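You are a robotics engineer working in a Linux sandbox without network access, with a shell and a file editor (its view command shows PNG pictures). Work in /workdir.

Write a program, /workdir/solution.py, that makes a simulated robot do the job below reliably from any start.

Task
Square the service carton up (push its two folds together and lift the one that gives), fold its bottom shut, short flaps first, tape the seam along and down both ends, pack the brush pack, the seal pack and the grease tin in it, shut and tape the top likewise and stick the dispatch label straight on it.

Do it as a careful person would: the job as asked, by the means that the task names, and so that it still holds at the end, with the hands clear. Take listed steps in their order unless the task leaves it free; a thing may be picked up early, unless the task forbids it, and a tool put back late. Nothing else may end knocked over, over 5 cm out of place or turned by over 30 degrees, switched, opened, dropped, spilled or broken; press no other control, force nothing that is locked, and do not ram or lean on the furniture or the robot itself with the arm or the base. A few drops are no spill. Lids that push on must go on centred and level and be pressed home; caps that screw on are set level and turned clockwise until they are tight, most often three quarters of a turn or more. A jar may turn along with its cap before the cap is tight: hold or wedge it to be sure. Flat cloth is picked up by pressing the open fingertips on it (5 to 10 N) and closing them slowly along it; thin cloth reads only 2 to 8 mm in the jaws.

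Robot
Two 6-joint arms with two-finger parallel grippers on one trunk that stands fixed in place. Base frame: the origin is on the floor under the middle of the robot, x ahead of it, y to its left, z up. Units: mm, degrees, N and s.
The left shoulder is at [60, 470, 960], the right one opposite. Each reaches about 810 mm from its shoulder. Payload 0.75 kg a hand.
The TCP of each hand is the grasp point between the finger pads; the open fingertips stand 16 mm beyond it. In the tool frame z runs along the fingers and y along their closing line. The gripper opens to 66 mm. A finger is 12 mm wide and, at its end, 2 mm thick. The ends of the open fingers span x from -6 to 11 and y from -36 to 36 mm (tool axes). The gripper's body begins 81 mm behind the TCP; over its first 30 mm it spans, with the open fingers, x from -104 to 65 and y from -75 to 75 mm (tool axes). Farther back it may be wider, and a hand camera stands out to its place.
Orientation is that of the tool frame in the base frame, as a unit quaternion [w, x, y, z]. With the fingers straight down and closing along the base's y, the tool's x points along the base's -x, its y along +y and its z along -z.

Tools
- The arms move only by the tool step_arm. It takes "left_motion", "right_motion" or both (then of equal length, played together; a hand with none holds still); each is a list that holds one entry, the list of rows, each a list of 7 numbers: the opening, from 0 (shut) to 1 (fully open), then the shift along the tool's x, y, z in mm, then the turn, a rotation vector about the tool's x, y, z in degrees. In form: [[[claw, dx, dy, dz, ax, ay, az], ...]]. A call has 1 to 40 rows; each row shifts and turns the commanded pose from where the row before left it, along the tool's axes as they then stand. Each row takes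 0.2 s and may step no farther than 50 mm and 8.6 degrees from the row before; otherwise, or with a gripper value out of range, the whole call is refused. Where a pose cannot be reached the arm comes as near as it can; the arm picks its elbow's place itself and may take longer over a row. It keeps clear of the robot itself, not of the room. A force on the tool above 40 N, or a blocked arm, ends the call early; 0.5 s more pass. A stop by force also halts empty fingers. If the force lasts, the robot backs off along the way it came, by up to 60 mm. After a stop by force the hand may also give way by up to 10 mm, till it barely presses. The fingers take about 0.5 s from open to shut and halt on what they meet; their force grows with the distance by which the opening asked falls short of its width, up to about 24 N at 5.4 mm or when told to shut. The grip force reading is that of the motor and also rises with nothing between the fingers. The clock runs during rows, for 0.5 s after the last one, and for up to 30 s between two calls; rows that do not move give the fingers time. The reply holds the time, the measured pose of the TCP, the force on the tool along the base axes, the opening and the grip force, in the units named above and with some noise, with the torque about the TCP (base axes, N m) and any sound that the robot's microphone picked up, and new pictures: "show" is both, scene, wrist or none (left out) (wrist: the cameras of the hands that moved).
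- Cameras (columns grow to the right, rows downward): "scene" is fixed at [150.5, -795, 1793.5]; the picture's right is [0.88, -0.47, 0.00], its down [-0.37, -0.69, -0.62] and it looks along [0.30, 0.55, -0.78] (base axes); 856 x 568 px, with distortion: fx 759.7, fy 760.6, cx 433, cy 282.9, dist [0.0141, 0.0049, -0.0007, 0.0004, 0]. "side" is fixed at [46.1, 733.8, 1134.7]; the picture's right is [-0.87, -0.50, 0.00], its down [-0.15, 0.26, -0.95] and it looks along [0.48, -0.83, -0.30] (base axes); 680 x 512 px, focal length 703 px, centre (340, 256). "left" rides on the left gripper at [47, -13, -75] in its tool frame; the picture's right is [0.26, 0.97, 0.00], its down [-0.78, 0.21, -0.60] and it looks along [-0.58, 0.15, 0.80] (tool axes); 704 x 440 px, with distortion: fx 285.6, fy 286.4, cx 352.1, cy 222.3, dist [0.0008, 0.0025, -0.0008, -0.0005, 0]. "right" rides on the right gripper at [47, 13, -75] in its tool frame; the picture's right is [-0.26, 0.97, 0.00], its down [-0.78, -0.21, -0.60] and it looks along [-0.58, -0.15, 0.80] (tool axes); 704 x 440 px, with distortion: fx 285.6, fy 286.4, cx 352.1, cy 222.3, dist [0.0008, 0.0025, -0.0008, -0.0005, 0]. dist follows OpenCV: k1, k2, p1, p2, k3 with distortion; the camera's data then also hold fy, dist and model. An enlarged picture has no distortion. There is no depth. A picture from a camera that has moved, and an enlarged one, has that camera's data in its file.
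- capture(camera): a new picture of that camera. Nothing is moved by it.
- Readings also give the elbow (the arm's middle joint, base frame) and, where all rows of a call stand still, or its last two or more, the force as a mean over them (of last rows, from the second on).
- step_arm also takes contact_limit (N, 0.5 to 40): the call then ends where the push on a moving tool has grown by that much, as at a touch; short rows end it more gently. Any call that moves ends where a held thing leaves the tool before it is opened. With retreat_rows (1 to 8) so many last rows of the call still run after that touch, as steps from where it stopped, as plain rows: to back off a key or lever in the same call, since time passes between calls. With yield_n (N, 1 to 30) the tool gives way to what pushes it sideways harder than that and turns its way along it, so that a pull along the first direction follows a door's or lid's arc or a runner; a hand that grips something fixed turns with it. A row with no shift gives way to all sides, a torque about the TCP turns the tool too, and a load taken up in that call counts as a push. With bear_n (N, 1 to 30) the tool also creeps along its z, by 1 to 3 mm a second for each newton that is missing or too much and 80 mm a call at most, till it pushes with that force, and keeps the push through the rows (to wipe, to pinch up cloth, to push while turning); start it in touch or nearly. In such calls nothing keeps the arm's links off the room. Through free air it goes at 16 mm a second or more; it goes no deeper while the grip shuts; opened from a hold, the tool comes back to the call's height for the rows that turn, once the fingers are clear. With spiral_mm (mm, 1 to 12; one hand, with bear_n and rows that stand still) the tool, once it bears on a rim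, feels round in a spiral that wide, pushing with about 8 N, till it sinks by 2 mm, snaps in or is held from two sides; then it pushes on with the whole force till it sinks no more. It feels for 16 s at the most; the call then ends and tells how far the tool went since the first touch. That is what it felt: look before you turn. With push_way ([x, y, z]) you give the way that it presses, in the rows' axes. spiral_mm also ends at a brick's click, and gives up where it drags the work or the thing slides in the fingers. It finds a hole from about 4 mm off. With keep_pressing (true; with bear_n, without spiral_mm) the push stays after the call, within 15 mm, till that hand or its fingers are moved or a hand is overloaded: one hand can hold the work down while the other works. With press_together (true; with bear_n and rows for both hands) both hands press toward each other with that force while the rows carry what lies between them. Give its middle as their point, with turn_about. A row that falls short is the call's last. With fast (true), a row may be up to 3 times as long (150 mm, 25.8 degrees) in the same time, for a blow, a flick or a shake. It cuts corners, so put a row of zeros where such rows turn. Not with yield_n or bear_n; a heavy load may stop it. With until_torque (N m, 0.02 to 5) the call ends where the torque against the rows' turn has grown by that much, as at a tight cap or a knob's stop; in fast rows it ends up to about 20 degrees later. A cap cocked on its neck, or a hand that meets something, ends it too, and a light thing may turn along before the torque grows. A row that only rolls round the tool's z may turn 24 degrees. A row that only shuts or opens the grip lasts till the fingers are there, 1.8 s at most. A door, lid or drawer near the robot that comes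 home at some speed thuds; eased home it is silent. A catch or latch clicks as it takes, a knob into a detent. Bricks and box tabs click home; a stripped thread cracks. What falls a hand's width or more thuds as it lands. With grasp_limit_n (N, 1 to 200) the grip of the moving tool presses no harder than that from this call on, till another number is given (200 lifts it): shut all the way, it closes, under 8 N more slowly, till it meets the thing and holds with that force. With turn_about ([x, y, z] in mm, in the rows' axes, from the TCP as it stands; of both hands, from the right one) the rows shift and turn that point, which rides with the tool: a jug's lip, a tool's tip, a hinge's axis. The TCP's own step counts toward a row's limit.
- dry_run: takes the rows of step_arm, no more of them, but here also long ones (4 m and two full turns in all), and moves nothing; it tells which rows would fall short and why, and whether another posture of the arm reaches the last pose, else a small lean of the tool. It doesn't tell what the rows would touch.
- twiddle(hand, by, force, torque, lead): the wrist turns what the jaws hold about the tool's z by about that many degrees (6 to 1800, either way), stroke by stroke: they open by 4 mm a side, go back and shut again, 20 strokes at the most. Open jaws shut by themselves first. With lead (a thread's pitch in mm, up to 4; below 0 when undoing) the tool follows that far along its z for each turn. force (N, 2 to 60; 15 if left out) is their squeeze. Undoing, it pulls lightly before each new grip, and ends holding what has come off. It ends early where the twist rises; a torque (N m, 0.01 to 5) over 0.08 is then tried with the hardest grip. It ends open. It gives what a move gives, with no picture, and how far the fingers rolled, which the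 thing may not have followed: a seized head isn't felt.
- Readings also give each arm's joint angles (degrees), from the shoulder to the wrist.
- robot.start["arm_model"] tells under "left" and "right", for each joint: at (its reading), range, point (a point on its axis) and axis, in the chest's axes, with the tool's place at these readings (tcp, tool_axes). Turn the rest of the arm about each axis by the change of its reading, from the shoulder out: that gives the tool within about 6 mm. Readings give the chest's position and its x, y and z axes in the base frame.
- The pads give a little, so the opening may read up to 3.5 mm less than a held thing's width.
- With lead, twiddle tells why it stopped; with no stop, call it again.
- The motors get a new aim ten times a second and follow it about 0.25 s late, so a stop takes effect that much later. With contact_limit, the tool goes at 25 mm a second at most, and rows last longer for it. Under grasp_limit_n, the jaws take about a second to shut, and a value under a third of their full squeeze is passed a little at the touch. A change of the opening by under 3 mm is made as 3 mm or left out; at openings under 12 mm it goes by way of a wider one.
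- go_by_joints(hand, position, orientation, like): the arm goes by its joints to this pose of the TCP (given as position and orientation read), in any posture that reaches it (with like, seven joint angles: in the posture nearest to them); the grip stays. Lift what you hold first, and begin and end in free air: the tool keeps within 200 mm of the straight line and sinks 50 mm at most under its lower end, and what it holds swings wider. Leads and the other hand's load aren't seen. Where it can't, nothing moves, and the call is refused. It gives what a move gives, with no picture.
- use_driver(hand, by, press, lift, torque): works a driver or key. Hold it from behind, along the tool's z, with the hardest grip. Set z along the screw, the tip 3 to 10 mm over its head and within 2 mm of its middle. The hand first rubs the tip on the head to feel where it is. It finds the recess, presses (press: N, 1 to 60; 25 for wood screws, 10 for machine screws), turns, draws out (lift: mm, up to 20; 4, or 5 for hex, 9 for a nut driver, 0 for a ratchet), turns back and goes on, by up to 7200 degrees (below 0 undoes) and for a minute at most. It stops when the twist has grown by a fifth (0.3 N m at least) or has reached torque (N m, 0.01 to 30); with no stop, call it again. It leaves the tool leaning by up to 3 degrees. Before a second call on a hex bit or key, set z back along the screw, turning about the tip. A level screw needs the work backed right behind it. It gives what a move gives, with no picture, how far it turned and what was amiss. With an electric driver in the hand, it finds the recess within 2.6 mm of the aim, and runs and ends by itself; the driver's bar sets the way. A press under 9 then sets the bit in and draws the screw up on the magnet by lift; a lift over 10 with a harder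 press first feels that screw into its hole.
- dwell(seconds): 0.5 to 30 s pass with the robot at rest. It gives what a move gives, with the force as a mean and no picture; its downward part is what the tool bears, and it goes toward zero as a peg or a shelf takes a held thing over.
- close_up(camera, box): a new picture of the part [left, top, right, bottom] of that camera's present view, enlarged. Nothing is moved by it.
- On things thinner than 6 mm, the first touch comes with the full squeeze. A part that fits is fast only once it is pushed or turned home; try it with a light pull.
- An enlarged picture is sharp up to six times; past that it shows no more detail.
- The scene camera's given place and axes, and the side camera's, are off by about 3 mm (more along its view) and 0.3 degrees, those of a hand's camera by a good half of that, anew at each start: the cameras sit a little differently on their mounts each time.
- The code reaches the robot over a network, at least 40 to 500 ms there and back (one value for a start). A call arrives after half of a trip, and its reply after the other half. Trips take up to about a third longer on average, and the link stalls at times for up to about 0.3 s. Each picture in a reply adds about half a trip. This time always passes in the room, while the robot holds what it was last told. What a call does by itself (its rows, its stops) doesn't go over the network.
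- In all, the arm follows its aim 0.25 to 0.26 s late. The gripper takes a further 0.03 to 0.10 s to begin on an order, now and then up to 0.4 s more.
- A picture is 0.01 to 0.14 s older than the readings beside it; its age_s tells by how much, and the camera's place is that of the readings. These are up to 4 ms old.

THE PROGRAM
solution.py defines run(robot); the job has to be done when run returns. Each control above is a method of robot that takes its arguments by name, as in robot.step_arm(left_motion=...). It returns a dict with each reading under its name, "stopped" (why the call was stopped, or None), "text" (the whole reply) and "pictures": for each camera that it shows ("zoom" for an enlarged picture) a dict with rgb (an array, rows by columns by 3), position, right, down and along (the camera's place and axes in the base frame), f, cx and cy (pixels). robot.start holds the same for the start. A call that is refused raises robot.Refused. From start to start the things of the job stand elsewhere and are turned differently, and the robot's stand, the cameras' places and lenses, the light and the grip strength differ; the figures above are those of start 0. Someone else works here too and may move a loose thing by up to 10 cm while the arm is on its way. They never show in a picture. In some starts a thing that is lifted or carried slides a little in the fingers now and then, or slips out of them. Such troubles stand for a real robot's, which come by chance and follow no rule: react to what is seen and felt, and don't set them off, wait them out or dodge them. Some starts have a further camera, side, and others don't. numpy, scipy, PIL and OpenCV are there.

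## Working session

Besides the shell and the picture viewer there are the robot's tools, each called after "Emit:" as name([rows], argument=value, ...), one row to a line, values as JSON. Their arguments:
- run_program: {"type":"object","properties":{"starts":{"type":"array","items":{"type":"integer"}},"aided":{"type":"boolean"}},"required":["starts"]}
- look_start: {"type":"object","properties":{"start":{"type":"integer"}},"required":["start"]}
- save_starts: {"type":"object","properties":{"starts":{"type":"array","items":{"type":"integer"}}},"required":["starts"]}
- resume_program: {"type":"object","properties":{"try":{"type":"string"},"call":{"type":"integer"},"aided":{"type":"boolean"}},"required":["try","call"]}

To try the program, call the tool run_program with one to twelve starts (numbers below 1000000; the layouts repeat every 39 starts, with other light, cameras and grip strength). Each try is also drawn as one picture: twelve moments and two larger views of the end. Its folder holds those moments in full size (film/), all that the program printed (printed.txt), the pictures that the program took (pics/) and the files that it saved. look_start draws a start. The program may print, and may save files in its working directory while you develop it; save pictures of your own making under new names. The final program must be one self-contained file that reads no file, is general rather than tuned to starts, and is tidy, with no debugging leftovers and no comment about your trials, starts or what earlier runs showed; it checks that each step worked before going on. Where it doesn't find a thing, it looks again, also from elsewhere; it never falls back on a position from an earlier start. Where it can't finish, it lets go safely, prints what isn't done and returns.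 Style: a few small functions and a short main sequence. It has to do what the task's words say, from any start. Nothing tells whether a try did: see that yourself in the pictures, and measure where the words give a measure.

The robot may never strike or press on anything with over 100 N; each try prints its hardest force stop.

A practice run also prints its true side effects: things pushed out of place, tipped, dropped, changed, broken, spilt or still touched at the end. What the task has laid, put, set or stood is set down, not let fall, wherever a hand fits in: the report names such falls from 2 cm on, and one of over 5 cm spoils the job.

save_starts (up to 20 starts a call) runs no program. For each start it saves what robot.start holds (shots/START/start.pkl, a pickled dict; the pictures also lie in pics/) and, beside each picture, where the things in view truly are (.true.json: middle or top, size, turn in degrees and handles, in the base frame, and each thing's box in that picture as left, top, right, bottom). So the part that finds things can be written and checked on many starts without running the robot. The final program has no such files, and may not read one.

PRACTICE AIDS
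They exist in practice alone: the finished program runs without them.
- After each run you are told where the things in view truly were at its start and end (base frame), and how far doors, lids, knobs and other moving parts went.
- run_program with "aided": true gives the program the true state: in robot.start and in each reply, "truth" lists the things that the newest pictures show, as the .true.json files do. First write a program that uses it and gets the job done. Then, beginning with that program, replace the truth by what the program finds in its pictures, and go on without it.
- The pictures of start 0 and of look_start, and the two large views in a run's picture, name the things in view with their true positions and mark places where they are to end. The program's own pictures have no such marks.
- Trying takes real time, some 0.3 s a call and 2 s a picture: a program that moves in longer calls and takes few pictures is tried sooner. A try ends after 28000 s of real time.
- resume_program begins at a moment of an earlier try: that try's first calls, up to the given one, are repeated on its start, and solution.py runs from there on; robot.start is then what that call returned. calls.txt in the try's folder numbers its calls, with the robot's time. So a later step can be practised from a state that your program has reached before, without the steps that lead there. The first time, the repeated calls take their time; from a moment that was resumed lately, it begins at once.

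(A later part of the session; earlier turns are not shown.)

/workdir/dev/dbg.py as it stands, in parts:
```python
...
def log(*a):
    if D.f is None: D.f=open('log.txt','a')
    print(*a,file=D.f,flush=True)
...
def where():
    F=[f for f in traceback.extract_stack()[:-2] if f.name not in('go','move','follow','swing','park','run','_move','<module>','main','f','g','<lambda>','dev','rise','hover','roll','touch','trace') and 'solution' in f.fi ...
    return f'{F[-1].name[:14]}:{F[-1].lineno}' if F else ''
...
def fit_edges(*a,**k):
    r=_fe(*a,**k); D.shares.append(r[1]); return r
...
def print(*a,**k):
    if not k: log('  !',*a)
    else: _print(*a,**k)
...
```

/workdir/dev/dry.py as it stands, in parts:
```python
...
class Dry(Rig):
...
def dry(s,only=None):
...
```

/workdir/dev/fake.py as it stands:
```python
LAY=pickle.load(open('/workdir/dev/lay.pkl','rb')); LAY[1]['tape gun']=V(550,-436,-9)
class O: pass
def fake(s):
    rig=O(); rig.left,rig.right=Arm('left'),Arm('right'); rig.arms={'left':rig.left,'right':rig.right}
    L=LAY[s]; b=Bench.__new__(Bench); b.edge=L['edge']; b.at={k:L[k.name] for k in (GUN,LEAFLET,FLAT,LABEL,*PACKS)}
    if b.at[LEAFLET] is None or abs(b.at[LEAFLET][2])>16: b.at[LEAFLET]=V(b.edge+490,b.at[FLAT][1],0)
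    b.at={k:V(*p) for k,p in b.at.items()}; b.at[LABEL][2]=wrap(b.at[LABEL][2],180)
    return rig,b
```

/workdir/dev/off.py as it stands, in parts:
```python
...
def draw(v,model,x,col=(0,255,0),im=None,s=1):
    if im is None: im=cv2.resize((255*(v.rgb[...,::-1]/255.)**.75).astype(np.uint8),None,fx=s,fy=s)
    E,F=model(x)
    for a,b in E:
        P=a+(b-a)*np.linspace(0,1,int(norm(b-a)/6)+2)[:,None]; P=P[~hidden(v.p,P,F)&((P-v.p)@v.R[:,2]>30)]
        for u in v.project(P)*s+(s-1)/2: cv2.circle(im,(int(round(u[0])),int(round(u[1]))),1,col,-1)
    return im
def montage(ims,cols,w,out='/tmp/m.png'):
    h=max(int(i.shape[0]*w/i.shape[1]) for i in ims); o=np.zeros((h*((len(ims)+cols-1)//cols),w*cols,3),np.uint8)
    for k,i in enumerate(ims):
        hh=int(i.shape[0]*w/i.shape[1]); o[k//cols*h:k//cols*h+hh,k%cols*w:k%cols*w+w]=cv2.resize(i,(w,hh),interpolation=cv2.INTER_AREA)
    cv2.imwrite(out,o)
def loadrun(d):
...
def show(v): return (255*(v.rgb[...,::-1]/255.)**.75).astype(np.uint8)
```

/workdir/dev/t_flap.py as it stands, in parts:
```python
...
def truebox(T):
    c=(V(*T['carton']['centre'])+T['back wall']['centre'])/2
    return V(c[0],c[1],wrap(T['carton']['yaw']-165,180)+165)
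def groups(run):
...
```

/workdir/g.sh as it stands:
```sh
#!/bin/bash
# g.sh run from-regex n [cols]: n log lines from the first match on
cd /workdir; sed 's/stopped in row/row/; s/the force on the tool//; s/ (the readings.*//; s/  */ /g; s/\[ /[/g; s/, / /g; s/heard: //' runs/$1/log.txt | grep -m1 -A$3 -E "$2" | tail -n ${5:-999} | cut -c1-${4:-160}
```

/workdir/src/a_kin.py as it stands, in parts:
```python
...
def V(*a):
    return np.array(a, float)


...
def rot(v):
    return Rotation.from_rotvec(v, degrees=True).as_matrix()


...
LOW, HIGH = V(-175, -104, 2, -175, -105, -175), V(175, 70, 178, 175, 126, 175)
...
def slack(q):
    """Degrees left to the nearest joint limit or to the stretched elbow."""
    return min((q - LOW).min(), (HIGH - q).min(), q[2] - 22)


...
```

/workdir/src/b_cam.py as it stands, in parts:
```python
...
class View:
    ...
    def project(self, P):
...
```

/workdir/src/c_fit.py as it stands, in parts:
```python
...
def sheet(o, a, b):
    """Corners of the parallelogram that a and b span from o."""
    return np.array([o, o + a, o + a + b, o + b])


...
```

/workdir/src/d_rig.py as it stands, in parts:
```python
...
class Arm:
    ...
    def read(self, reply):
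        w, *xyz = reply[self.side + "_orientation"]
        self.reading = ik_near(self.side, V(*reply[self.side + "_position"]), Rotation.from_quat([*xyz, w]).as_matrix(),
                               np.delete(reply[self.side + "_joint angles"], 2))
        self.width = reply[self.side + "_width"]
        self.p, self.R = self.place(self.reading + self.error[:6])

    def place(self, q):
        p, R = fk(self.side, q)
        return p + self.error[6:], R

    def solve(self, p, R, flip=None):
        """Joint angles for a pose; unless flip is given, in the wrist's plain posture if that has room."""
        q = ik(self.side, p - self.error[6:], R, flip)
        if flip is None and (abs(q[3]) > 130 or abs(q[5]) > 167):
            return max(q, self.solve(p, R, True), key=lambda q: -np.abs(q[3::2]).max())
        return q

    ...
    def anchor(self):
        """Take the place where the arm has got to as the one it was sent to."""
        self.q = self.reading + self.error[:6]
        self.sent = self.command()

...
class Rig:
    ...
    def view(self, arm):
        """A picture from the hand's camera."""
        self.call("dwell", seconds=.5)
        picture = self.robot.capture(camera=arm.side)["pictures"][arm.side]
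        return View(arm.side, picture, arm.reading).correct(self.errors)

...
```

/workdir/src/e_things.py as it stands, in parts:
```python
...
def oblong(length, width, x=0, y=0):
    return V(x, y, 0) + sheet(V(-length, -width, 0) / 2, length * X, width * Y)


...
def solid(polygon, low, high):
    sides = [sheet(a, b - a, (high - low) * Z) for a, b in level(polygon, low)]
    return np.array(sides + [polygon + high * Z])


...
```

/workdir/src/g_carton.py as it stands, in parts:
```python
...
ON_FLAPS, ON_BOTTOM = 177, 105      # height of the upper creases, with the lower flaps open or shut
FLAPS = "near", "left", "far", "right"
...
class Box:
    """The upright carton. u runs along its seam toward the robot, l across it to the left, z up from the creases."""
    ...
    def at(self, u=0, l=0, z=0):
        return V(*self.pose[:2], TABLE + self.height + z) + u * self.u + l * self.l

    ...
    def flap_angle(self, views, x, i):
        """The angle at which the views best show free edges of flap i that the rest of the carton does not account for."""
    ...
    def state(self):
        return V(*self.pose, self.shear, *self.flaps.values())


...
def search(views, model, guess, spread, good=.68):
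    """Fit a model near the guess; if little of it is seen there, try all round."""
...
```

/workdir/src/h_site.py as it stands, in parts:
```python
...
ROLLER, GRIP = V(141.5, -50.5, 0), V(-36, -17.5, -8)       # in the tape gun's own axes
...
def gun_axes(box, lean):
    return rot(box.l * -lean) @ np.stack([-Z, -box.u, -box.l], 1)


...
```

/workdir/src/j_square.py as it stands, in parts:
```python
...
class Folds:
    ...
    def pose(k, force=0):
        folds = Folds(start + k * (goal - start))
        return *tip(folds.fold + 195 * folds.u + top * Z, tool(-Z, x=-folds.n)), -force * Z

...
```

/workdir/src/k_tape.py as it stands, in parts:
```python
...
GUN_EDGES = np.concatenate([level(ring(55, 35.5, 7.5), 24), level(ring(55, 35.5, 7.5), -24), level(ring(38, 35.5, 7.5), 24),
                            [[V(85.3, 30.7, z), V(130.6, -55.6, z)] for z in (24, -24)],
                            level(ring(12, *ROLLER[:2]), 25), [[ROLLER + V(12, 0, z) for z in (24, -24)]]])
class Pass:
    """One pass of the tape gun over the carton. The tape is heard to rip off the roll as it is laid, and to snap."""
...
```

View /tmp/m.png

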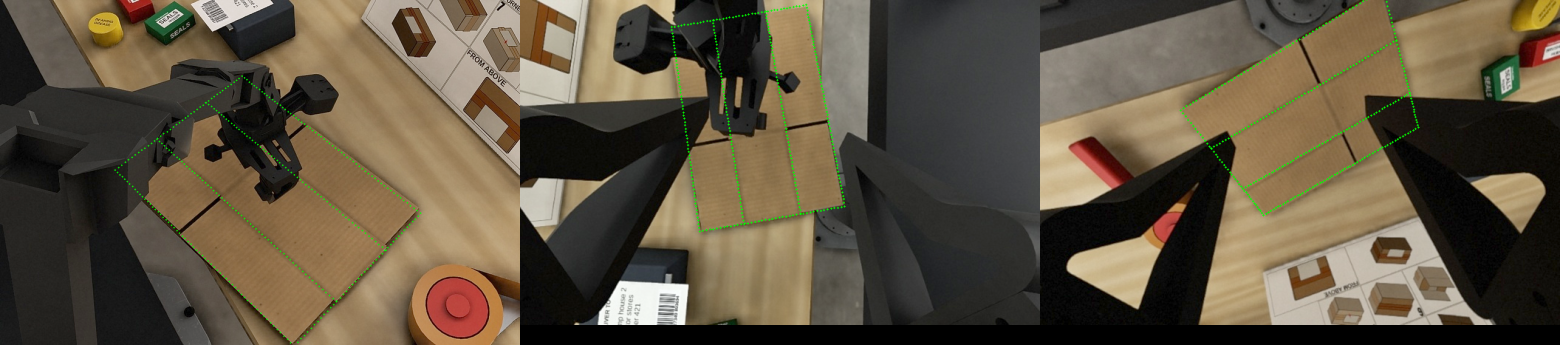

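```bash
cd /workdir; python3 - <<'E'
import re,glob
for d in sorted(glob.glob('runs/09[125]_*')):
    L=[l for l in open(d+'/log.txt') if ' stand_up:' in l and ' R[' in l]
    o=[]
    for l in L[:6]:
        m=re.search(r'R\[(.*?)\] e\[(.*?)\] F\[(.*?)\] w(\S+)',l); c=re.search(r'c\[(.*?)\] y(\S+)',l)
        o.append((m[1].split(),m[2].split()[2],m[3].split()[2],m[4],c and c[1].replace(',','').split()[:2]))
    s=[x for x in o if x[4]]
    if o: print(d[5:],' '.join(f"{'/'.join(x[4]) if x[4] else '-'}(z{x[0][2]} e{x[1]} F{x[2]})" for x in o[1:]))
E
```

```text
091_start21 -(z908 e-2 F-8) 373/-55(z980 e-7 F5) 376/-51(z974 e2 F10) -(z1029 e-1 F-5)
091_start4 -(z904 e-5 F-5) 436/-58(z980 e-7 F10) 434/-56(z977 e5 F18) 434/-57(z1028 e-1 F-4)
092_start0 -(z890 e2 F2) 365/-37(z905 e-4 F-4) 437/-88(z981 e-6 F8) 437/-84(z977 e5 F14) 436/-85(z1027 e-2 F-6)
092_start11 -(z890 e2 F3) -(z907 e-2 F-5) 450/-81(z993 e6 F25) 452/-76(z992 e20 F34) 452/-78(z1018 e2 F-4)
092_start13 408/-245(z909 e-1 F-8) 448/-71(z980 e-7 F15) 449/-71(z980 e8 F13)
092_start17 -(z904 e-4 F-4) -(z1010 e23 F36) -(z1008 e36 F2)
092_start19 -(z907 e-2 F-6) 385/-98(z983 e-4 F10) 385/-96(z978 e6 F22) 385/-97(z1027 e0 F-5)
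092_start21 -(z907 e-2 F-7) 376/-56(z982 e-5 F4) 376/-52(z974 e2 F9) 376/-52(z1029 e-1 F-4)
092_start3 -(z908 e-1 F-7) 443/-75(z980 e-7 F4) 443/-72(z977 e5 F11) 443/-72(z1030 e-2 F-5)
092_start33 -(z906 e0 F-6) 380/-157(z884 e1 F3) 380/-157(z905 e-1 F-6) 380/-157(z883 e0 F3) 380/-157(z909 e2 F-8)
092_start5 -(z907 e-2 F-7) -(z984 e-3 F11) -(z978 e6 F18) -(z1020 e-4 F-3)
092_start7 417/-121(z907 e-2 F-6) 470/-66(z990 e3 F20) 472/-59(z989 e17 F34) 472/-59(z1018 e-3 F-4)
092_start9 428/-230(z908 e-1 F-7) 376/-82(z979 e-8 F4) 379/-80(z977 e5 F19) 379/-81(z1029 e-3 F-4)
095_start0 -(z889 e0 F3) 408/-73(z906 e-3 F-5) 434/-91(z981 e-6 F4) 431/-88(z975 e3 F9) 431/-88(z1030 e0 F-5)
095_start17 -(z891 e3 F3) 360/-104(z907 e-3 F-5) 427/-48(z1005 e18 F31) 431/-42(z1003 e31 F6)
095_start19 -(z891 e3 F4) 342/-236(z909 e-1 F-7) 378/-99(z986 e-1 F18) 380/-90(z985 e13 F35) 379/-94(z1025 e2 F-6)
095_start33 -(z881 e2 F3) -(z903 e-2 F-6) 336/-99(z1047 e-3 F3) -(z881 e1 F4) -(z904 e-1 F-6)
095_start6 -(z891 e2 F5) 334/-270(z910 e0 F-7) 399/-147(z980 e-7 F5) 398/-142(z975 e3 F18) 398/-142(z1031 e1 F-5)
```

```bash
cd /workdir; sed -n 1,136p src/a_kin.py | grep -v '^$' | sed -n 14,125p; grep -E "> search|site_score|choose_site" runs/095_start19/log.txt | tail -12 | cut -c1-90
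```

```text
    return np.array(a, float)
def norm(v):
    return float(np.linalg.norm(v))
def unit(v):
    return v / norm(v)
def rot(v):
    return Rotation.from_rotvec(v, degrees=True).as_matrix()
def rotvec(R):
    return Rotation.from_matrix(R).as_rotvec(degrees=True)
def cs(a):
    return np.cos(np.radians(a)), np.sin(np.radians(a))
def az(a):
    return V(*cs(a), 0)
def bearing(v):
    return np.degrees(np.arctan2(v[1], v[0]))
def wrap(a, period=360):
    return (a + period / 2) % period - period / 2
def aim(a, tilt):
    """Direction that leans from straight down toward the bearing a."""
    c, s = cs(tilt)
    return s * az(a) - c * Z
def tool(z, x=None, y=None):
    """Tool axes with the fingers along z, and x or y as near as possible to what is given."""
    z = unit(z)
    x = unit(np.cross(y, z) if x is None else x - z * (z @ x))
    return np.stack([x, np.cross(z, x), z], 1)
def tip(p, R, y=0):
    """Hand pose that puts the fingertip (y mm off the middle) at p."""
    return p - R @ V(2, y, 16), R
# ---------------------------------------------------------------- arm kinematics
SHOULDER = {"left": V(60, 470, 960), "right": V(60, -470, 960)}
LOW, HIGH = V(-175, -104, 2, -175, -105, -175), V(175, 70, 178, 175, 126, 175)
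STIFFNESS = V(150, 250, 300, 79, 70, 10.4)      # N m / rad
FRICTION = V(.25, .85, .5, .25, .3, .25)        # degrees by which a moving joint trails
LINKS = [0 * X, V(60, 0, 300), 300 * X, 0 * X, 200 * X, 0 * X]
def chain(side, q):
    """Joint axes, joint points, and the pose of the TCP."""
    s = 1 if side == "right" else -1
    own = np.array([s * Z, Y, Y, s * X, Y, s * X])
    p, R, axes, points = SHOULDER[side], np.eye(3), [], []
    for a, turn, link in zip(own, rot(own * (q - V(0, 0, 90, 0, 0, 0))[:, None]), LINKS):
        axes.append(R @ a)
        points.append(p)
        R = R @ turn
        p = p + R @ link
    return np.array(axes), np.array(points), p, np.stack([-R[:, 2], R[:, 1], R[:, 0]], 1)
def fk(side, q):
    return chain(side, q)[2:]
def ik(side, p, R, flip=False):
    """Joint angles for a pose; flip picks the wrist posture that is bent upward."""
    w = p - 200 * R[:, 2] - SHOULDER[side]
    bend = np.arccos(np.clip((w @ w - 305.9 ** 2 - 300 ** 2) / (2 * 305.9 * 300), -1, 1))
    lean = np.arctan2(norm(w[:2]), w[2]) - np.arctan2(300 * np.sin(bend), 305.9 + 300 * np.cos(bend))
    shoulder, elbow = np.degrees(lean) - 11.31, np.degrees(bend) + 11.31
    M = (rot(Z * bearing(w)) @ rot(Y * (shoulder + elbow - 90))).T @ np.stack([R[:, 2], R[:, 1], -R[:, 0]], 1)
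    roll, pitch, twist = np.degrees([np.arctan2(M[1, 0], -M[2, 0]), np.arccos(np.clip(M[0, 0], -1, 1)),
                                     np.arctan2(M[0, 1], M[0, 2])])
    if flip:
        roll, pitch, twist = wrap(roll + 180), -pitch, wrap(twist + 180)
    s = 1 if side == "right" else -1
    return V(s * bearing(w), shoulder, elbow, s * roll, pitch, s * twist)
def ik_near(side, p, R, q0):
    both = [q0 + wrap(ik(side, p, R, flip) - q0) for flip in (False, True)]
    return min(both, key=lambda q: np.abs(q - q0).sum())
def slack(q):
    """Degrees left to the nearest joint limit or to the stretched elbow."""
    return min((q - LOW).min(), (HIGH - q).min(), q[2] - 22)
def ease(q):
    """Like slack, but the wrist's straight posture, which rows cannot pass, counts as a limit too."""
    return min(slack(q), abs(q[4]) - 3)
def shifted(side, q, error, p, R):
    """Where a frame on the hand truly is; error holds the joints' offsets (6) and the shoulder's (3)."""
    (p0, R0), (p1, R1) = fk(side, q), fk(side, q + error[:6])
    M = R1 @ R0.T
    return p1 + error[6:] + M @ (p - p0), M @ R
  > site_score 4 
  > search [ 352. -222.  169.   91.   92.   50.   83.   51.] share 0.89 true [ 351.5 -221.
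  > search [ 354. -210.  172.   91.   91.   77.   90.   73.] share 0.76 true [ 355.  -213.
  > site_score 1 
  > site_score 4 
  > choose_site [ 350. -220.  169.] score 4 
  > site_score 4 
  > search [ 357. -195.  178.   91.   89.   76.   92.   74.] share 0.76 true [ 358.  -198.
  > site_score 1 
  > site_score 4 
  > choose_site [ 350. -220.  169.] score 4 
  > site_score 4 
```

```bash
cd /workdir; cat > dev/t_turn.py <<'E'
exec(open('/workdir/dev/dry.py').read().split("if __name__")[0])
def test(pose,h,side=0):
    rig=Dry(); box=Box(pose,h); one=Pass(rig,box,side); A=rig.right
    A.q=A.reading=A.solve(*one.pose(106,44,0)[:2],False); A.p,A.R=A.place(A.q); A.anchor(); o=''
    for f in (one.near_end,one.cut):
        try: f(); R=[r[1] for r in rig.rec]; q=min(R,key=slack); o+=f' {slack(q):.0f}J{np.argmin(np.minimum(q-LOW-V(0,0,20,0,0,0),HIGH-q))+1}/{max(r[3] for r in rig.rec):.0f}'
        except Failed as e: o+=f' FAIL{A.q.round()}'; break
        rig.rec=[]
    return o
if __name__=='__main__':
  for h in (ON_BOTTOM,ON_FLAPS):
    for x in (345,400):
        for y in (-220,-130): print(h,x,y,*[f'|{t}:'+test((x,y,t),h) for t in (155,169,178)])
E
python3 dev/t_turn.py
```

```text
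105 345 -220 |155: 17J3/4 15J3/7 |169: 7J3/6 FAIL[ 96. -79. 182.  90. -30.  69.] |178: FAIL[ 97. -63. 184.  84. -33.  65.]
105 345 -130 |155: 19J6/3 FAIL[  65.  -14.  116.   -1.   25. -179.] |169: 32J3/3 31J3/5 |178: 28J3/3 27J3/6
105 400 -220 |155: 27J3/3 26J3/5 |169: 21J3/4 18J3/7 |178: 9J3/6 8J3/19
105 400 -130 |155: 35J5/2 15J6/5 |169: 37J3/3 37J3/6 |178: 26J3/4 26J3/7
177 345 -220 |155: 13J3/6 10J6/6 |169: FAIL[102. -72. 184.  83. -39.  65.] |178: FAIL[ 76. -80. 184.  77. -11.  69.]
177 345 -130 |155: 12J6/5 FAIL[  65.  -16.  104.   -1.   39. -179.] |169: 30J5/4 28J6/4 |178: 27J3/4 26J3/6
177 400 -220 |155: 25J3/5 26J3/4 |169: 19J3/5 17J3/8 |178: 11J3/5 FAIL[ 72. -44. 155. 112. -12.  20.]
177 400 -130 |155: 25J6/4 9J6/4 |169: 35J5/3 37J3/5 |178: 28J3/3 28J3/11
```

```bash
cd /workdir; cat dev/ed.py; sed -n 1,12p src/a_kin.py; cat > /tmp/a.py <<'E'
exec(open('/workdir/dev/off.py').read())
import copy
def mask(v):
    c=v.log-v.wood
    dark=np.uint8((c[...,0]<-.75)&(c[...,0]-c[...,2]<-.3))
    return cv2.dilate(cv2.morphologyEx(dark,cv2.MORPH_OPEN,np.ones((7,7))),np.ones((7,7)))
ims=[]
for r in (0,6,17,19):
    vs,seen,err=loadrun(f'runs/095_start{r}')
    s=[v for v in vs if 'sight' in v.tag][:2]+[v for v in vs if 'view_from' in v.tag and v.name=='right'][-6:-5]
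    for v in s:
        im=show(v); im[mask(v)>0]=(255,0,255); ims.append(im)
montage(ims,4,390)
E
python3 /tmp/a.py
```

```text
def sub(f,a,b,n=1):
    f='/workdir/src/'+f+'.py'; s=open(f).read(); assert s.count(a)>=1,(f,a); open(f,'w').write(s.replace(a,b) if n==0 else s.replace(a,b,n))
def cut(f,a,b,new):
    """replace from a up to (not including) b; b=None: to the end"""
    f='/workdir/src/'+f+'.py'; s=open(f).read(); i=s.index(a); j=len(s) if b is None else s.index(b,i+1); open(f,'w').write(s[:i]+new+s[j:])
"""Erect, tape, pack, close and label the service carton."""
import itertools

import cv2
import numpy as np
from scipy.optimize import least_squares
from scipy.spatial import KDTree
from scipy.spatial.transform import Rotation

X, Y, Z = np.eye(3)
TABLE = 740.0
```

View /tmp/m.png

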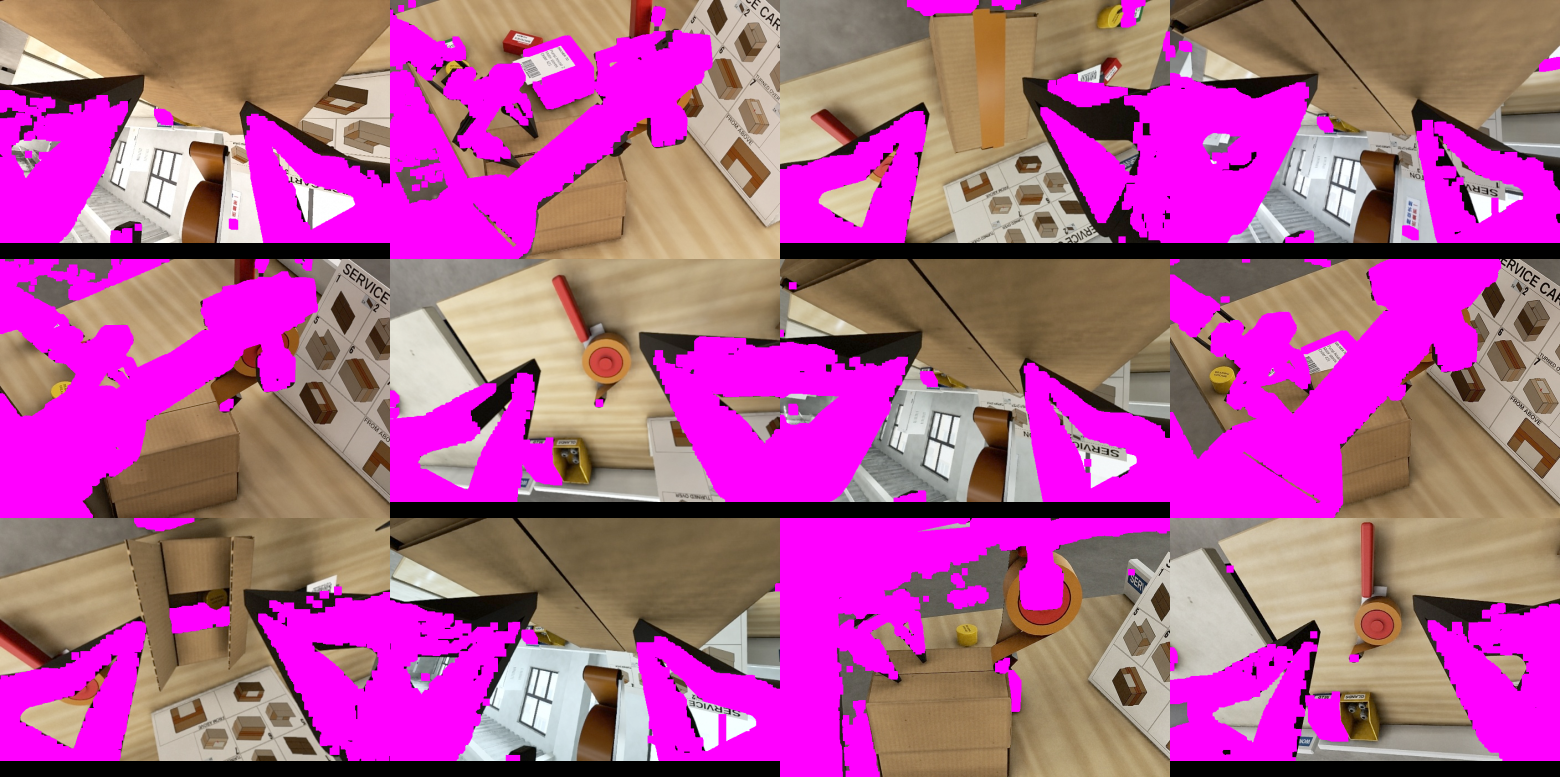

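```bash
cd /workdir; cat > dev/t_sight.py <<'E'
exec(open('/workdir/dev/t_flap.py').read().split("if __name__")[0])
import copy
def masked(v):
    c=v.log-v.wood
    dark=np.uint8((c[...,0]<-.75)&(c[...,0]-c[...,2]<-.3)|(c[...,0]<-1.5))
    m=cv2.dilate(cv2.morphologyEx(dark,cv2.MORPH_OPEN,np.ones((7,7))),np.ones((7,7)))
    v=copy.copy(v); v.log=np.where(m[...,None],np.float32('nan'),v.log); return v
def cases(run):
    vs,seen,err=loadrun(run); s=[v for v in vs if 'sight' in v.tag]
    for a,b in zip(s[::2],s[1::2]):
        T={**b.seen}; t=b.truth.get('red tape gun') or a.truth.get('red tape gun')
        if not t: continue
        B=Box(truebox(T),ON_FLAPS if T['carton']['centre'][2]>830 else ON_BOTTOM,90,(90,)*4)
        c=V(*t['centre']); h=V(*t['handles'][0]); g=np.degrees(np.arctan2((h-c)@B.u,(h-c)[2]))-11.2
        G=rot(B.u*np.degrees(np.arcsin(((c-h)@B.l)/88))*np.sign(np.cross(B.u,-Z)@B.l))@gun_axes(B,g)
        yield a,b,B,c,G
if __name__=='__main__':
  rng=np.random.default_rng(1); R={}
  for run in sys.argv[1:]:
    for a,b,B,c,G in list(cases(run))[:6]:
        true=c+G@ROLLER-B.at(); true=V(true@B.u,true@B.l,true[2])
        e=rng.normal(size=6)*V(4,2,2,1,2,2); G0=G@rot(e[3:]); g0=c+G@GRIP+G@e[:3]
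        B0=Box(B.pose+rng.normal(size=3)*V(3,3,1),B.height,90,(90,)*4)
        def place(x): M=G0@rot(x[3:]); return g0+M@(x[:3]-GRIP),M
        def model(x): o,M=place(x); return o+GUN_EDGES@M.T,np.zeros((0,4,3))
        for name,views in (('none',None),('plain',[a,b]),('mask',[masked(a),masked(b)]),('left',[masked(a)])):
            x,sh,bx,s0=np.zeros(6),0,B0,0
            if views:
                y,s0=fit_edges(views,B0.model,B0.state(),(5,5,1.5,.3,.1,.1,.1,.1)); bx=Box(y[:3],B.height)
                x,sh=max([fit_edges(views,model,(s,0,0,0,0,0),(6,3,3,1.5,3,2.5)) for s in (0,-14,14)],key=lambda f:f[1])
            o,M=place(x); P=o+M@ROLLER-bx.at(); R.setdefault((run[-2:],name),[]).append([*(V(P@bx.u,P@bx.l,P[2])-true),100*s0,100*sh])
  for k,v in R.items(): v=np.array(v); print(k,'mean',v.mean(0).round(),'max',np.abs(v[:,:3]).max(0).round())
E
(python3 dev/t_sight.py runs/095_start0 runs/095_start6 > /tmp/o1 &  python3 dev/t_sight.py runs/095_start17 runs/095_start19 runs/094* > /tmp/o2; wait); cat /tmp/o1 /tmp/o2
```

```text
('t0', 'none') mean [-0.  1.  1.  0.  0.] max [12. 16.  4.]
('t0', 'plain') mean [ 3.  2.  6. 65. 67.] max [15. 15. 19.]
('t0', 'mask') mean [-1. -0.  4. 72. 85.] max [ 5. 13. 14.]
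('t0', 'left') mean [ 2. 12.  5. 61. 83.] max [13. 34. 15.]
('t6', 'none') mean [ 6. -3.  2.  0.  0.] max [9. 9. 7.]
('t6', 'plain') mean [ 2.  1.  1. 75. 74.] max [5. 2. 2.]
('t6', 'mask') mean [11.  3. -1. 95. 79.] max [22.  4.  4.]
('t6', 'left') mean [ 18.  -6. -14.  87.  77.] max [19. 17. 24.]
('17', 'none') mean [-1.  1.  1.  0.  0.] max [12. 16.  4.]
('17', 'plain') mean [ 1.  2. -4. 72. 71.] max [11.  4. 12.]
('17', 'mask') mean [ 1.  4. -0. 94. 85.] max [3. 7. 2.]
('17', 'left') mean [ 1.  2. -0. 97. 85.] max [9. 7. 2.]
('19', 'none') mean [6. 2. 1. 0. 0.] max [12.  9.  7.]
('19', 'plain') mean [-3. -1.  2. 89. 87.] max [5. 5. 3.]
('19', 'mask') mean [-0.  1.  2. 91. 87.] max [3. 6. 3.]
('19', 'left') mean [ 8.  5.  3. 88. 82.] max [12. 10. 10.]
('t9', 'none') mean [ 6. -7. -2.  0.  0.] max [18. 16.  8.]
('t9', 'plain') mean [-4. -5. -1. 96. 86.] max [5. 6. 1.]
('t9', 'mask') mean [-3. -5. -1. 98. 86.] max [3. 6. 2.]
('t9', 'left') mean [-3. -3. -7. 98. 81.] max [ 9.  5. 13.]
```

```bash
cd /workdir; cat > /tmp/a.py <<'E'
exec(open('/workdir/dev/t_sight.py').read().split("if __name__=='__main__':\n  rng")[0])
ims=[]
for run,k in (('runs/095_start6',0),('runs/095_start6',1),('runs/095_start0',0)):
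    a,b,B,c,G=list(cases(run))[k]
    for v in (a,b):
        im=draw(v,lambda x:(c+GUN_EDGES@G.T,np.zeros((0,4,3))),0,s=2); im=draw(v,B.model,B.state(),(255,0,0),im,2)
        u=(v.project(c+G@V(100,-20,0))*2).astype(int); im=np.pad(im,((300,300),(300,300),(0,0)))[u[1]+60:u[1]+540,u[0]+60:u[0]+540]
        ims.append(im)
montage(ims[::2]+ims[1::2],3,480)
E
python3 /tmp/a.py
```

```text
(no output)
```

View /tmp/m.png

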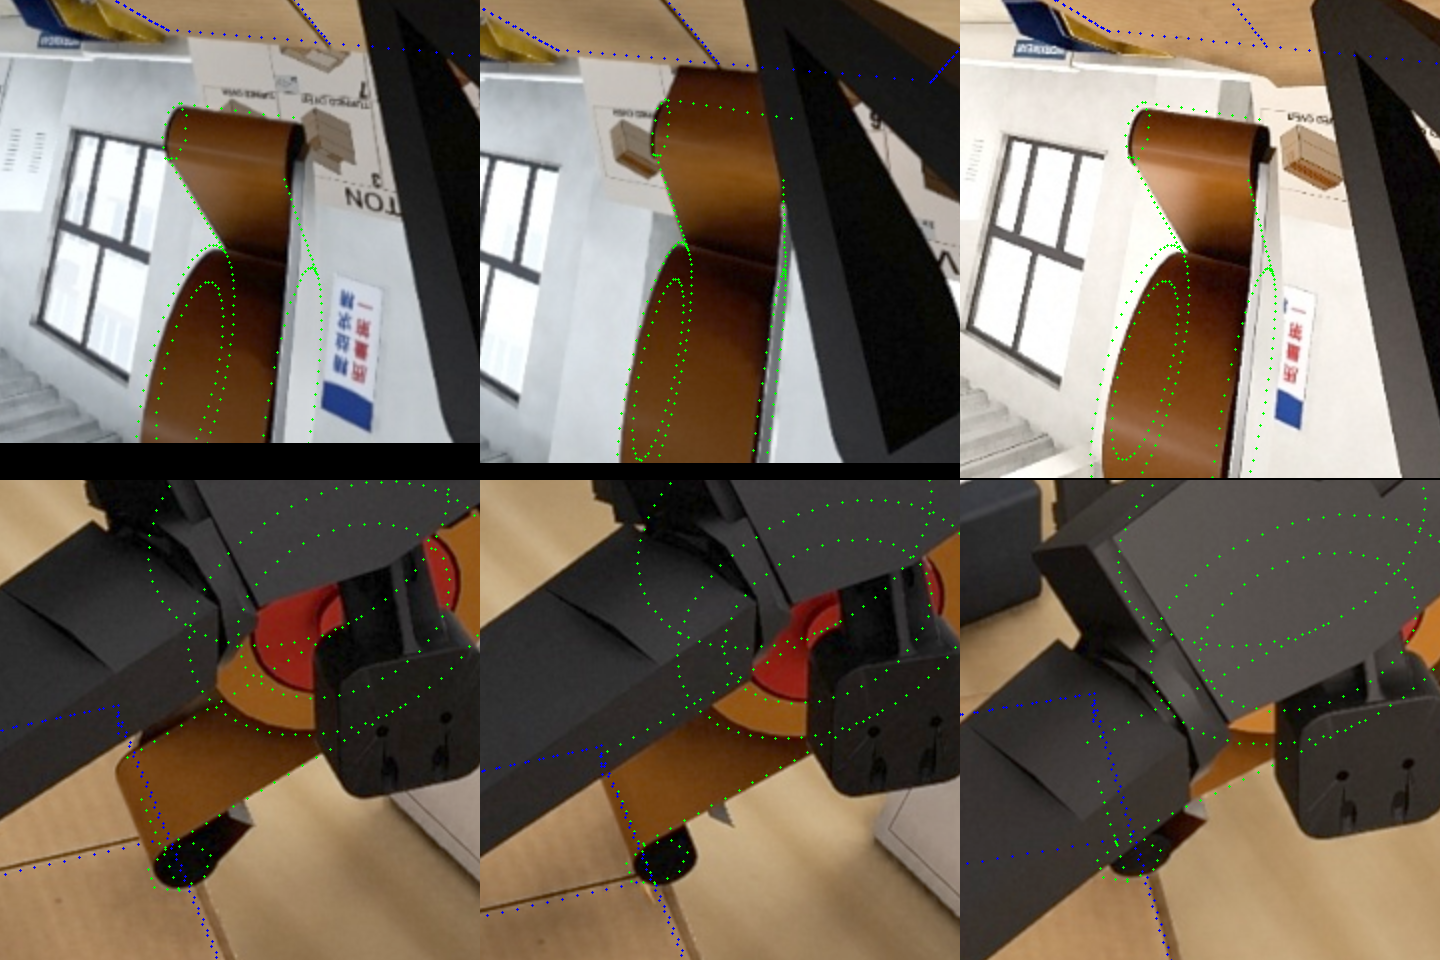

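```bash
cd /workdir; python3 - <<'E'
s=open('dev/t_sight.py').read()
i=s.index("if __name__=='__main__':\n  rng")
s=s[:i].replace("def masked(v):","def masked(v,k=7):").replace("np.ones((7,7))),np.ones((7,7)))","np.ones((k,k))),np.ones((7,7)))")+'''
GF=np.concatenate([(solid(oblong(76,76),-23,23)@rot(Z*a).T)+V(35.5,7.5,0) for a in (0,45)]+[[sheet(V(85.3,30.7,-23),V(45.3,-86.3,0),46*Z)]])
def aligned(view,box):
    E,F=box.model(box.state())
    def model(x): return [(P-view.p)@rot(x[:3]).T+view.p+x[3]*box.l for P in (E,F)]
    x,sh=fit_edges([view],model,(0,0,0,0),(.7,.7,.7,4))
    v=copy.copy(view); v.R=rot(x[:3]).T@view.R; v.p=view.p-x[3]*box.l; return v,sh,x
if __name__=='__main__':
  rng=np.random.default_rng(1); R={}
  for run in sys.argv[1:]:
    C=list(cases(run))[:8]
    for a,b,B,c,G in C*(4//len(C) or 1):
        true=c+G@ROLLER-B.at(); true=V(true@B.u,true@B.l,true[2])
        e=rng.normal(size=6)*V(4,2,2,1,2,2); G0=G@rot(e[3:]); g0=c+G@GRIP+G@e[:3]
        B0=Box(B.pose+rng.normal(size=3)*V(2,2,.7),B.height,90,(90,)*4)
        def place(x): M=G0@rot(x[3:]); return g0+M@(x[:3]-GRIP),M
        def model(x): o,M=place(x); return o+GUN_EDGES@M.T,o+GF@M.T
        a2,s0,xx=aligned(masked(a),B0)
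        for name,views,sl,sp in (('m7',[a2,masked(b)],(0,-14,14),(6,3,3,1.5,3,2.5)),('m41',[a2,masked(b,41)],(0,-14,14),(6,3,3,1.5,3,2.5)),('m41s',[a2,masked(b,41)],(0,),(6,2,2,1.5,3,2.5)),('raw',[masked(a),masked(b,41)],(0,),(6,2,2,1.5,3,2.5))):
            x,sh=max([fit_edges(views,model,(s,0,0,0,0,0),sp) for s in sl],key=lambda f:f[1])
            o,M=place(x); P=o+M@ROLLER-B0.at(); R.setdefault((run[-2:],name),[]).append([*(V(P@B0.u,P@B0.l,P[2])-true),100*s0,100*sh])
  for k,v in R.items(): v=np.array(v); print(k,'mean',v.mean(0).round(),'max',np.abs(v[:,:3]).max(0).round())
'''
open('dev/t_sight.py','w').write(s)
E
(python3 dev/t_sight.py runs/095_start0 runs/095_start6 > /tmp/o1 &  python3 dev/t_sight.py runs/095_start17 runs/095_start19 runs/094* > /tmp/o2; wait); cat /tmp/o1 /tmp/o2
```

```text
('t0', 'm7') mean [-2. -2. -1. 85. 90.] max [18.  9. 12.]
('t0', 'm41') mean [-1. -2. -2. 85. 89.] max [13.  9.  7.]
('t0', 'm41s') mean [-0. -1. -2. 85. 88.] max [13.  8.  7.]
('t0', 'raw') mean [-4.  4.  2. 85. 91.] max [12.  9.  7.]
('t6', 'm7') mean [ 2. -0.  0. 99. 88.] max [4. 2. 4.]
('t6', 'm41') mean [ 1.  0.  1. 99. 90.] max [4. 2. 4.]
('t6', 'm41s') mean [ 1.  0.  0. 99. 89.] max [4. 2. 4.]
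('t6', 'raw') mean [-2.  1. -0. 99. 90.] max [5. 4. 3.]
('17', 'm7') mean [-2.  0. -2. 96. 95.] max [10.  4.  4.]
('17', 'm41') mean [-1.  1. -1. 96. 96.] max [5. 4. 3.]
('17', 'm41s') mean [-3. -0. -2. 96. 94.] max [12.  4.  4.]
('17', 'raw') mean [-3.  3. -0. 96. 95.] max [10.  6.  2.]
('19', 'm7') mean [-2. -1.  3. 97. 93.] max [6. 9. 7.]
('19', 'm41') mean [-3. -2.  3. 97. 95.] max [ 6. 10.  7.]
('19', 'm41s') mean [-3. -2.  3. 97. 93.] max [ 7. 11.  7.]
('19', 'raw') mean [-5.  0.  2. 97. 96.] max [7. 6. 3.]
('t9', 'm7') mean [ -2.  -3.  -0. 100.  94.] max [4. 5. 2.]
('t9', 'm41') mean [ -2.  -3.  -1. 100.  94.] max [4. 5. 2.]
('t9', 'm41s') mean [ -2.  -3.  -1. 100.  92.] max [4. 4. 2.]
('t9', 'raw') mean [ -2.  -2.  -1. 100.  94.] max [5. 4. 1.]
```

```bash
cd /workdir; cat > dev/t_flap2.py <<'E'
exec(open('/workdir/dev/t_sight.py').read().split("if __name__=='__main__':\n  rng")[0])
APART,BASE=5,.17
rng=np.random.default_rng(0)
for run in sys.argv[1:]:
    last=None; S={'plain':[],'mask':[]}; bad=[]; n=0
    for g,B,f,k in groups(run):
        if last is not None and np.abs(f-last).max()<5: continue
        last=f; m=[masked(v,41 if v.name=='scene' else 7) for v in g]
        guess=V(*B.pose,88,*f)+rng.normal(size=8)*V(5,5,2,1,4,4,4,4)
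        for name,vs in (('plain',g),('mask',m)):
            x,share=fit_edges(vs,Box(B.pose,B.height,90,f).model,guess,(12,12,4,4 if B.height==ON_FLAPS else .3,8,8,8,8))
            S[name].append([*np.abs(x[:3]-B.pose),np.abs(x[4:]-f)[[1,3] if min(f[1],f[3])>30 else [0,1,2,3]].max() if f[1]<80 else 0,100*share])
        for i in range(4):
            if i%2==0 and max(f[1],f[3])>30: continue
            a=B.flap_angle(m,x,i)[0]; n+=1
            if abs(a-f[i])>12: bad.append(f'{FLAPS[i]}{f[i]:.0f}>{a}/{len(g)}')
    print(run[-2:],*[f'{k} mean{np.mean(v,0).round(1)} max{np.max(v,0).round()} min{np.min(v,0)[4]:.0f}' for k,v in S.items()],f'\n   {len(bad)}/{n}',*bad)
E
(python3 dev/t_flap2.py runs/095_start0 runs/095_start6 runs/095_start19 > /tmp/o1 2>&1 &  python3 dev/t_flap2.py runs/095_start17 runs/094* > /tmp/o2 2>&1; wait); cat /tmp/o1 /tmp/o2
```

```text
t0 plain mean[ 1.7  3.8  0.9  3.4 81. ] max[ 4.  5.  2.  7. 89.] min73 mask mean[ 2.2  4.2  0.5  4.9 82.6] max[ 4.  6.  1. 10. 90.] min73 
   2/18 left90>69/3 right90>-41/3
t6 plain mean[ 0.7  2.2  0.6  4.3 82.2] max[ 1.  3.  1.  7. 88.] min74 mask mean[ 0.7  2.1  0.7  5.2 82.7] max[ 1.  2.  1.  9. 88.] min70 
   4/18 far78>5/3 far78>5/3 left90>67/3 right90>-5/3
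19 plain mean[ 1.3  1.9  0.7  3.6 86.9] max[ 3.  5.  2.  9. 95.] min73 mask mean[ 1.5  1.9  0.6  5.3 88. ] max[ 3.  7.  2. 12. 98.] min74 
   7/40 far79>31/3 near79>63/3 far79>17/3 left90>59/3 right90>67/3 left90>31/3 right90>27/3
17 plain mean[ 1.7  2.2  0.7  5.3 85.5] max[ 5.  5.  2. 12. 97.] min65 mask mean[ 1.7  1.9  0.6  5.5 88.6] max[ 5.  5.  1. 12. 99.] min75 
   4/44 far75>-1/3 left90>33/3 right90>65/3 right-100>75/3
t9 plain mean[ 2.1  2.3  1.1  0.  78.8] max[ 2.  2.  1.  0. 79.] min79 mask mean[ 1.3  2.1  1.1  0.  76.4] max[ 1.  2.  1.  0. 76.] min76 
   2/2 left90>69/3 right90>63/3
```

```bash
cd /workdir; cat > dev/t_flap2.py <<'E'
exec(open('/workdir/dev/t_sight.py').read().split("if __name__=='__main__':\n  rng")[0])
rng=np.random.default_rng(0)
for run in sys.argv[1:]:
    last=None; o={'plain':[],'mask':[]}
    for g,B,f,k in groups(run):
        if last is not None and np.abs(f-last).max()<5: continue
        last=f; m=[masked(v,41 if v.name=='scene' else 7) for v in g]
        guess=V(*B.pose,88,*f)+rng.normal(size=8)*V(5,5,2,1,4,4,4,4)
        for i in range(4):
            if (i%2==0 and max(f[1],f[3])>30) or f[1]>80 or (i%2 and f[0]<60): continue
            w=guess.copy(); w[4+i]=(75 if i%2==0 else 47) if f[i]<25 else (0 if i%2==0 or B.height==ON_FLAPS else -28)
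            for name,vs in (('plain',g),('mask',m)):
                r=[fit_edges(vs,Box(B.pose,B.height,90,f).model,y,(12,12,4,4 if B.height==ON_FLAPS else .3,8,8,8,8)) for y in (guess,w)]
                o[name].append(f'{FLAPS[i][0]}{100*(r[0][1]-r[1][1]):.0f}'+('' if abs(r[1][0][4+i]-f[i])>15 else '*'))
    for k in o: print(run[-2:],k,*o[k])
E
(python3 dev/t_flap2.py runs/095_start0 runs/095_start6 runs/095_start19 > /tmp/o1 2>&1 &  python3 dev/t_flap2.py runs/095_start17 > /tmp/o2 2>&1; wait); cat /tmp/o1 /tmp/o2
```

```text
t0 plain n5 f3 n2 f5 n7 l0 f6 r2 l9 r4 l6 r8
t0 mask n4 f-0 n0 f5 n7 l1 f8 r5 l11 r3 l9 r14
t6 plain n3 f0 n3 f4 n9 l2 f7 r4 l8 r3 l5 r10
t6 mask n2 f-1 n2 f4 n12 l3 f9 r6 l10 r3 l6 r12
19 plain n2 f-3 n2 f5 n7 l1 f4 r4 l8 r3 l10 r10 n3 f-0 n3 f2 n2 f7 n7 l3 f9 r5 l8 r2 l11 r18
19 mask n3 f2 n-0 f3 n9 l1 f6 r7 l9 r1 l9 r8 n2 f5 n1 f8 n2 f8 n10 l8 f12 r7 l7 r-1 l11 r18
17 plain n4 f-1 n3 f5 n9 l0 f6 r5 l6 r3 l5 r7 n1 f-1 n4 f0 n2 f9 n6 l5 f10 r1 l9 r1 l9 r7 l8 r4 l9 r0 l13 r0
17 mask n2 f1 n3 f6 n10 l2 f7 r6 l6 r4 l8 r9 n2 f2 n3 f2 n2 f10 n8 l6 f14 r3 l9 r-2 l10 r9 l9 r7 l15 r0 l16 r2
```

```bash
cd /workdir; ./g.sh 095_start33 "push_folds [0-9]" 9 175; grep -m1 squaring_plan runs/095_start33/log.txt;  ./g.sh 095_start5 "push_folds [0-9]" 6 175;  ./g.sh 095_start0 "push_folds [0-9]" 6 175; grep squaring_plan runs/095_start{0,5,33}/log.txt | cut -c1-130 | sed -n '2p;4p;8p'
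```

```text
 > push_folds 372 [-1.9 -1. ] (39s)
#109 overbend:1218 R[332 -402 892] e[-1 -2 2] F[1 -4 11] w30.5 c[360 -226 743] y-90 t0 W75 B0,0,0,0 T0,0,0,.
#110 overbend:1219 L[337 -96 753] e[4 8 -8] F[5 -8 -8] w0.0 R[333 -353 898] e[-1 0 3] F[-2 -4 1] w30.8 c[361 -219 743] y-91 t1 W91 B0,0,0,0 T0,0,0,.
#111 overbend:1222 L[333 -89 772] e[-1 -1 1] F[5 -8 -8] w0.0 c[360 -213 752] y-90 t5 W93 B0,0,0,0 T0,0,0,.
#112 overbend:1223 L[334 -89 1057] e[1 1 7] F[1 0 -4] w0.0 c[336 -98 790] y-87 t26 W40 B0,1,.,0 T0,1,1,0
#113 overbend:1224 R[332 -299 887] e[-3 -1 -2] F[-6 -3 0] w30.5 c[336 -99 793] y-87 t28 W39 B0,1,0,0 T0,1,.,0
#114 overbend:1225 R[333 -254 868] e[-2 -1 -2] F[-6 -3 2] w30.5 c[336 -99 793] y-87 t28 W39 B0,1,0,0 T.,1,1,0
#116 overbend:1227 R[333 -346 943] e[-2 -3 -1] F[0 1 -5] w30.5 c[336 -99 793] y-87 t28 W39 B0,1,.,0 T0,1,1,0
 > search [326. -210. -90. 70.] share 0.51 true [339.5 -173.5 93. ] c[336 -99 793] y-87 t28 W39 B0,1,0,0 T0,.,1,0 
=== square done call=128 t=376
  > squaring_plan [ 439.4 -303.4   89.9] -> [ 359.4 -303.4   89.9] (-25, 33, 0, 1, 22, True) (25s)
 > push_folds 370 [2.6 1. ] (35s)
#106 overbend:1218 R[396 -330 892] e[0 -4 0] F[0 -1 6] w30.4 W74 B0,0,0,0 T0,0,0,0
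#107 overbend:1219 L[363 -27 759] e[3 7 -6] F[3 -6 -8] w0.0 R[391 -281 899] e[1 -1 2] F[-4 -3 4] w30.4 W91 B0,0,0,0 T0,0,0,0
#108 overbend:1222 L[359 -20 775] e[1 0 0] F[5 -6 -8] w0.0 W92 B0,0,0,0 T0,0,0,0
#109 overbend:1223 L[358 -19 1055] e[-1 1 5] F[1 0 -6] w0.0 W38 B0,1,0,0 T0,1,1,0
#110 overbend:1224 R[384 -228 889] e[0 -2 -2] F[-6 -4 1] w30.4 
#111 overbend:1225 R[378 -183 870] e[0 -2 -2] F[-6 -4 2] w30.4 
 > push_folds 370 [0.4 1.1] (38s)
#147 overbend:1218 R[392 -249 893] e[1 -3 0] F[0 -2 8] w30.1 c[412 -76 743] y-89 t0 W74 B0,0,0,0 T0,0,0,.
#148 overbend:1219 L[392 55 766] e[2 6 3] F[2 -1 1] w0.0 R[392 -200 899] e[1 -1 2] F[-6 -5 6] w30.6 c[415 -71 748] y-91 t3 W94 B0,0,0,0 T0,0,0,.
#149 overbend:1222 L[387 62 770] e[-3 -1 -3] F[6 -5 -6] w0.0 c[415 -71 742] y-90 t0 W90 B0,0,0,0 T0,0,.,0
#150 overbend:1223 L[389 65 1051] e[2 3 1] F[0 0 -5] w0.0 c[415 -71 742] y-90 t0 W91 B0,0,0,0 T.,0,0,0
#151 overbend:1224 R[392 -147 890] e[1 -3 -2] F[-5 -6 3] w30.4 c[415 -71 742] y-90 t0 W111 B0,0,0,0 T.,0,0,0
#152 overbend:1225 R[392 -103 867] e[-1 -3 -4] F[-7 -7 2] w29.9 c[412 -69 743] y-93 t2 W129 B0,0,2,0 T.,0,0,-1
runs/095_start0/log.txt:  > squaring_plan [ 414.8 -148.6   89.5] -> [ 414.8 -148.6   89.5] (-25, 33, 0, 1, 33, True) 
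runs/095_start5/log.txt:  > squaring_plan [ 407.  -226.8  -82.9] -> [ 407.  -226.8  -82.9] (-25, 33, 0, -1, 33, False) 
runs/095_start33/log.txt:  > squaring_plan [ 357.8 -300.8   89.2] -> [ 357.8 -300.8   89.2] (-25, 33, 0, 1, 33, True) 
```

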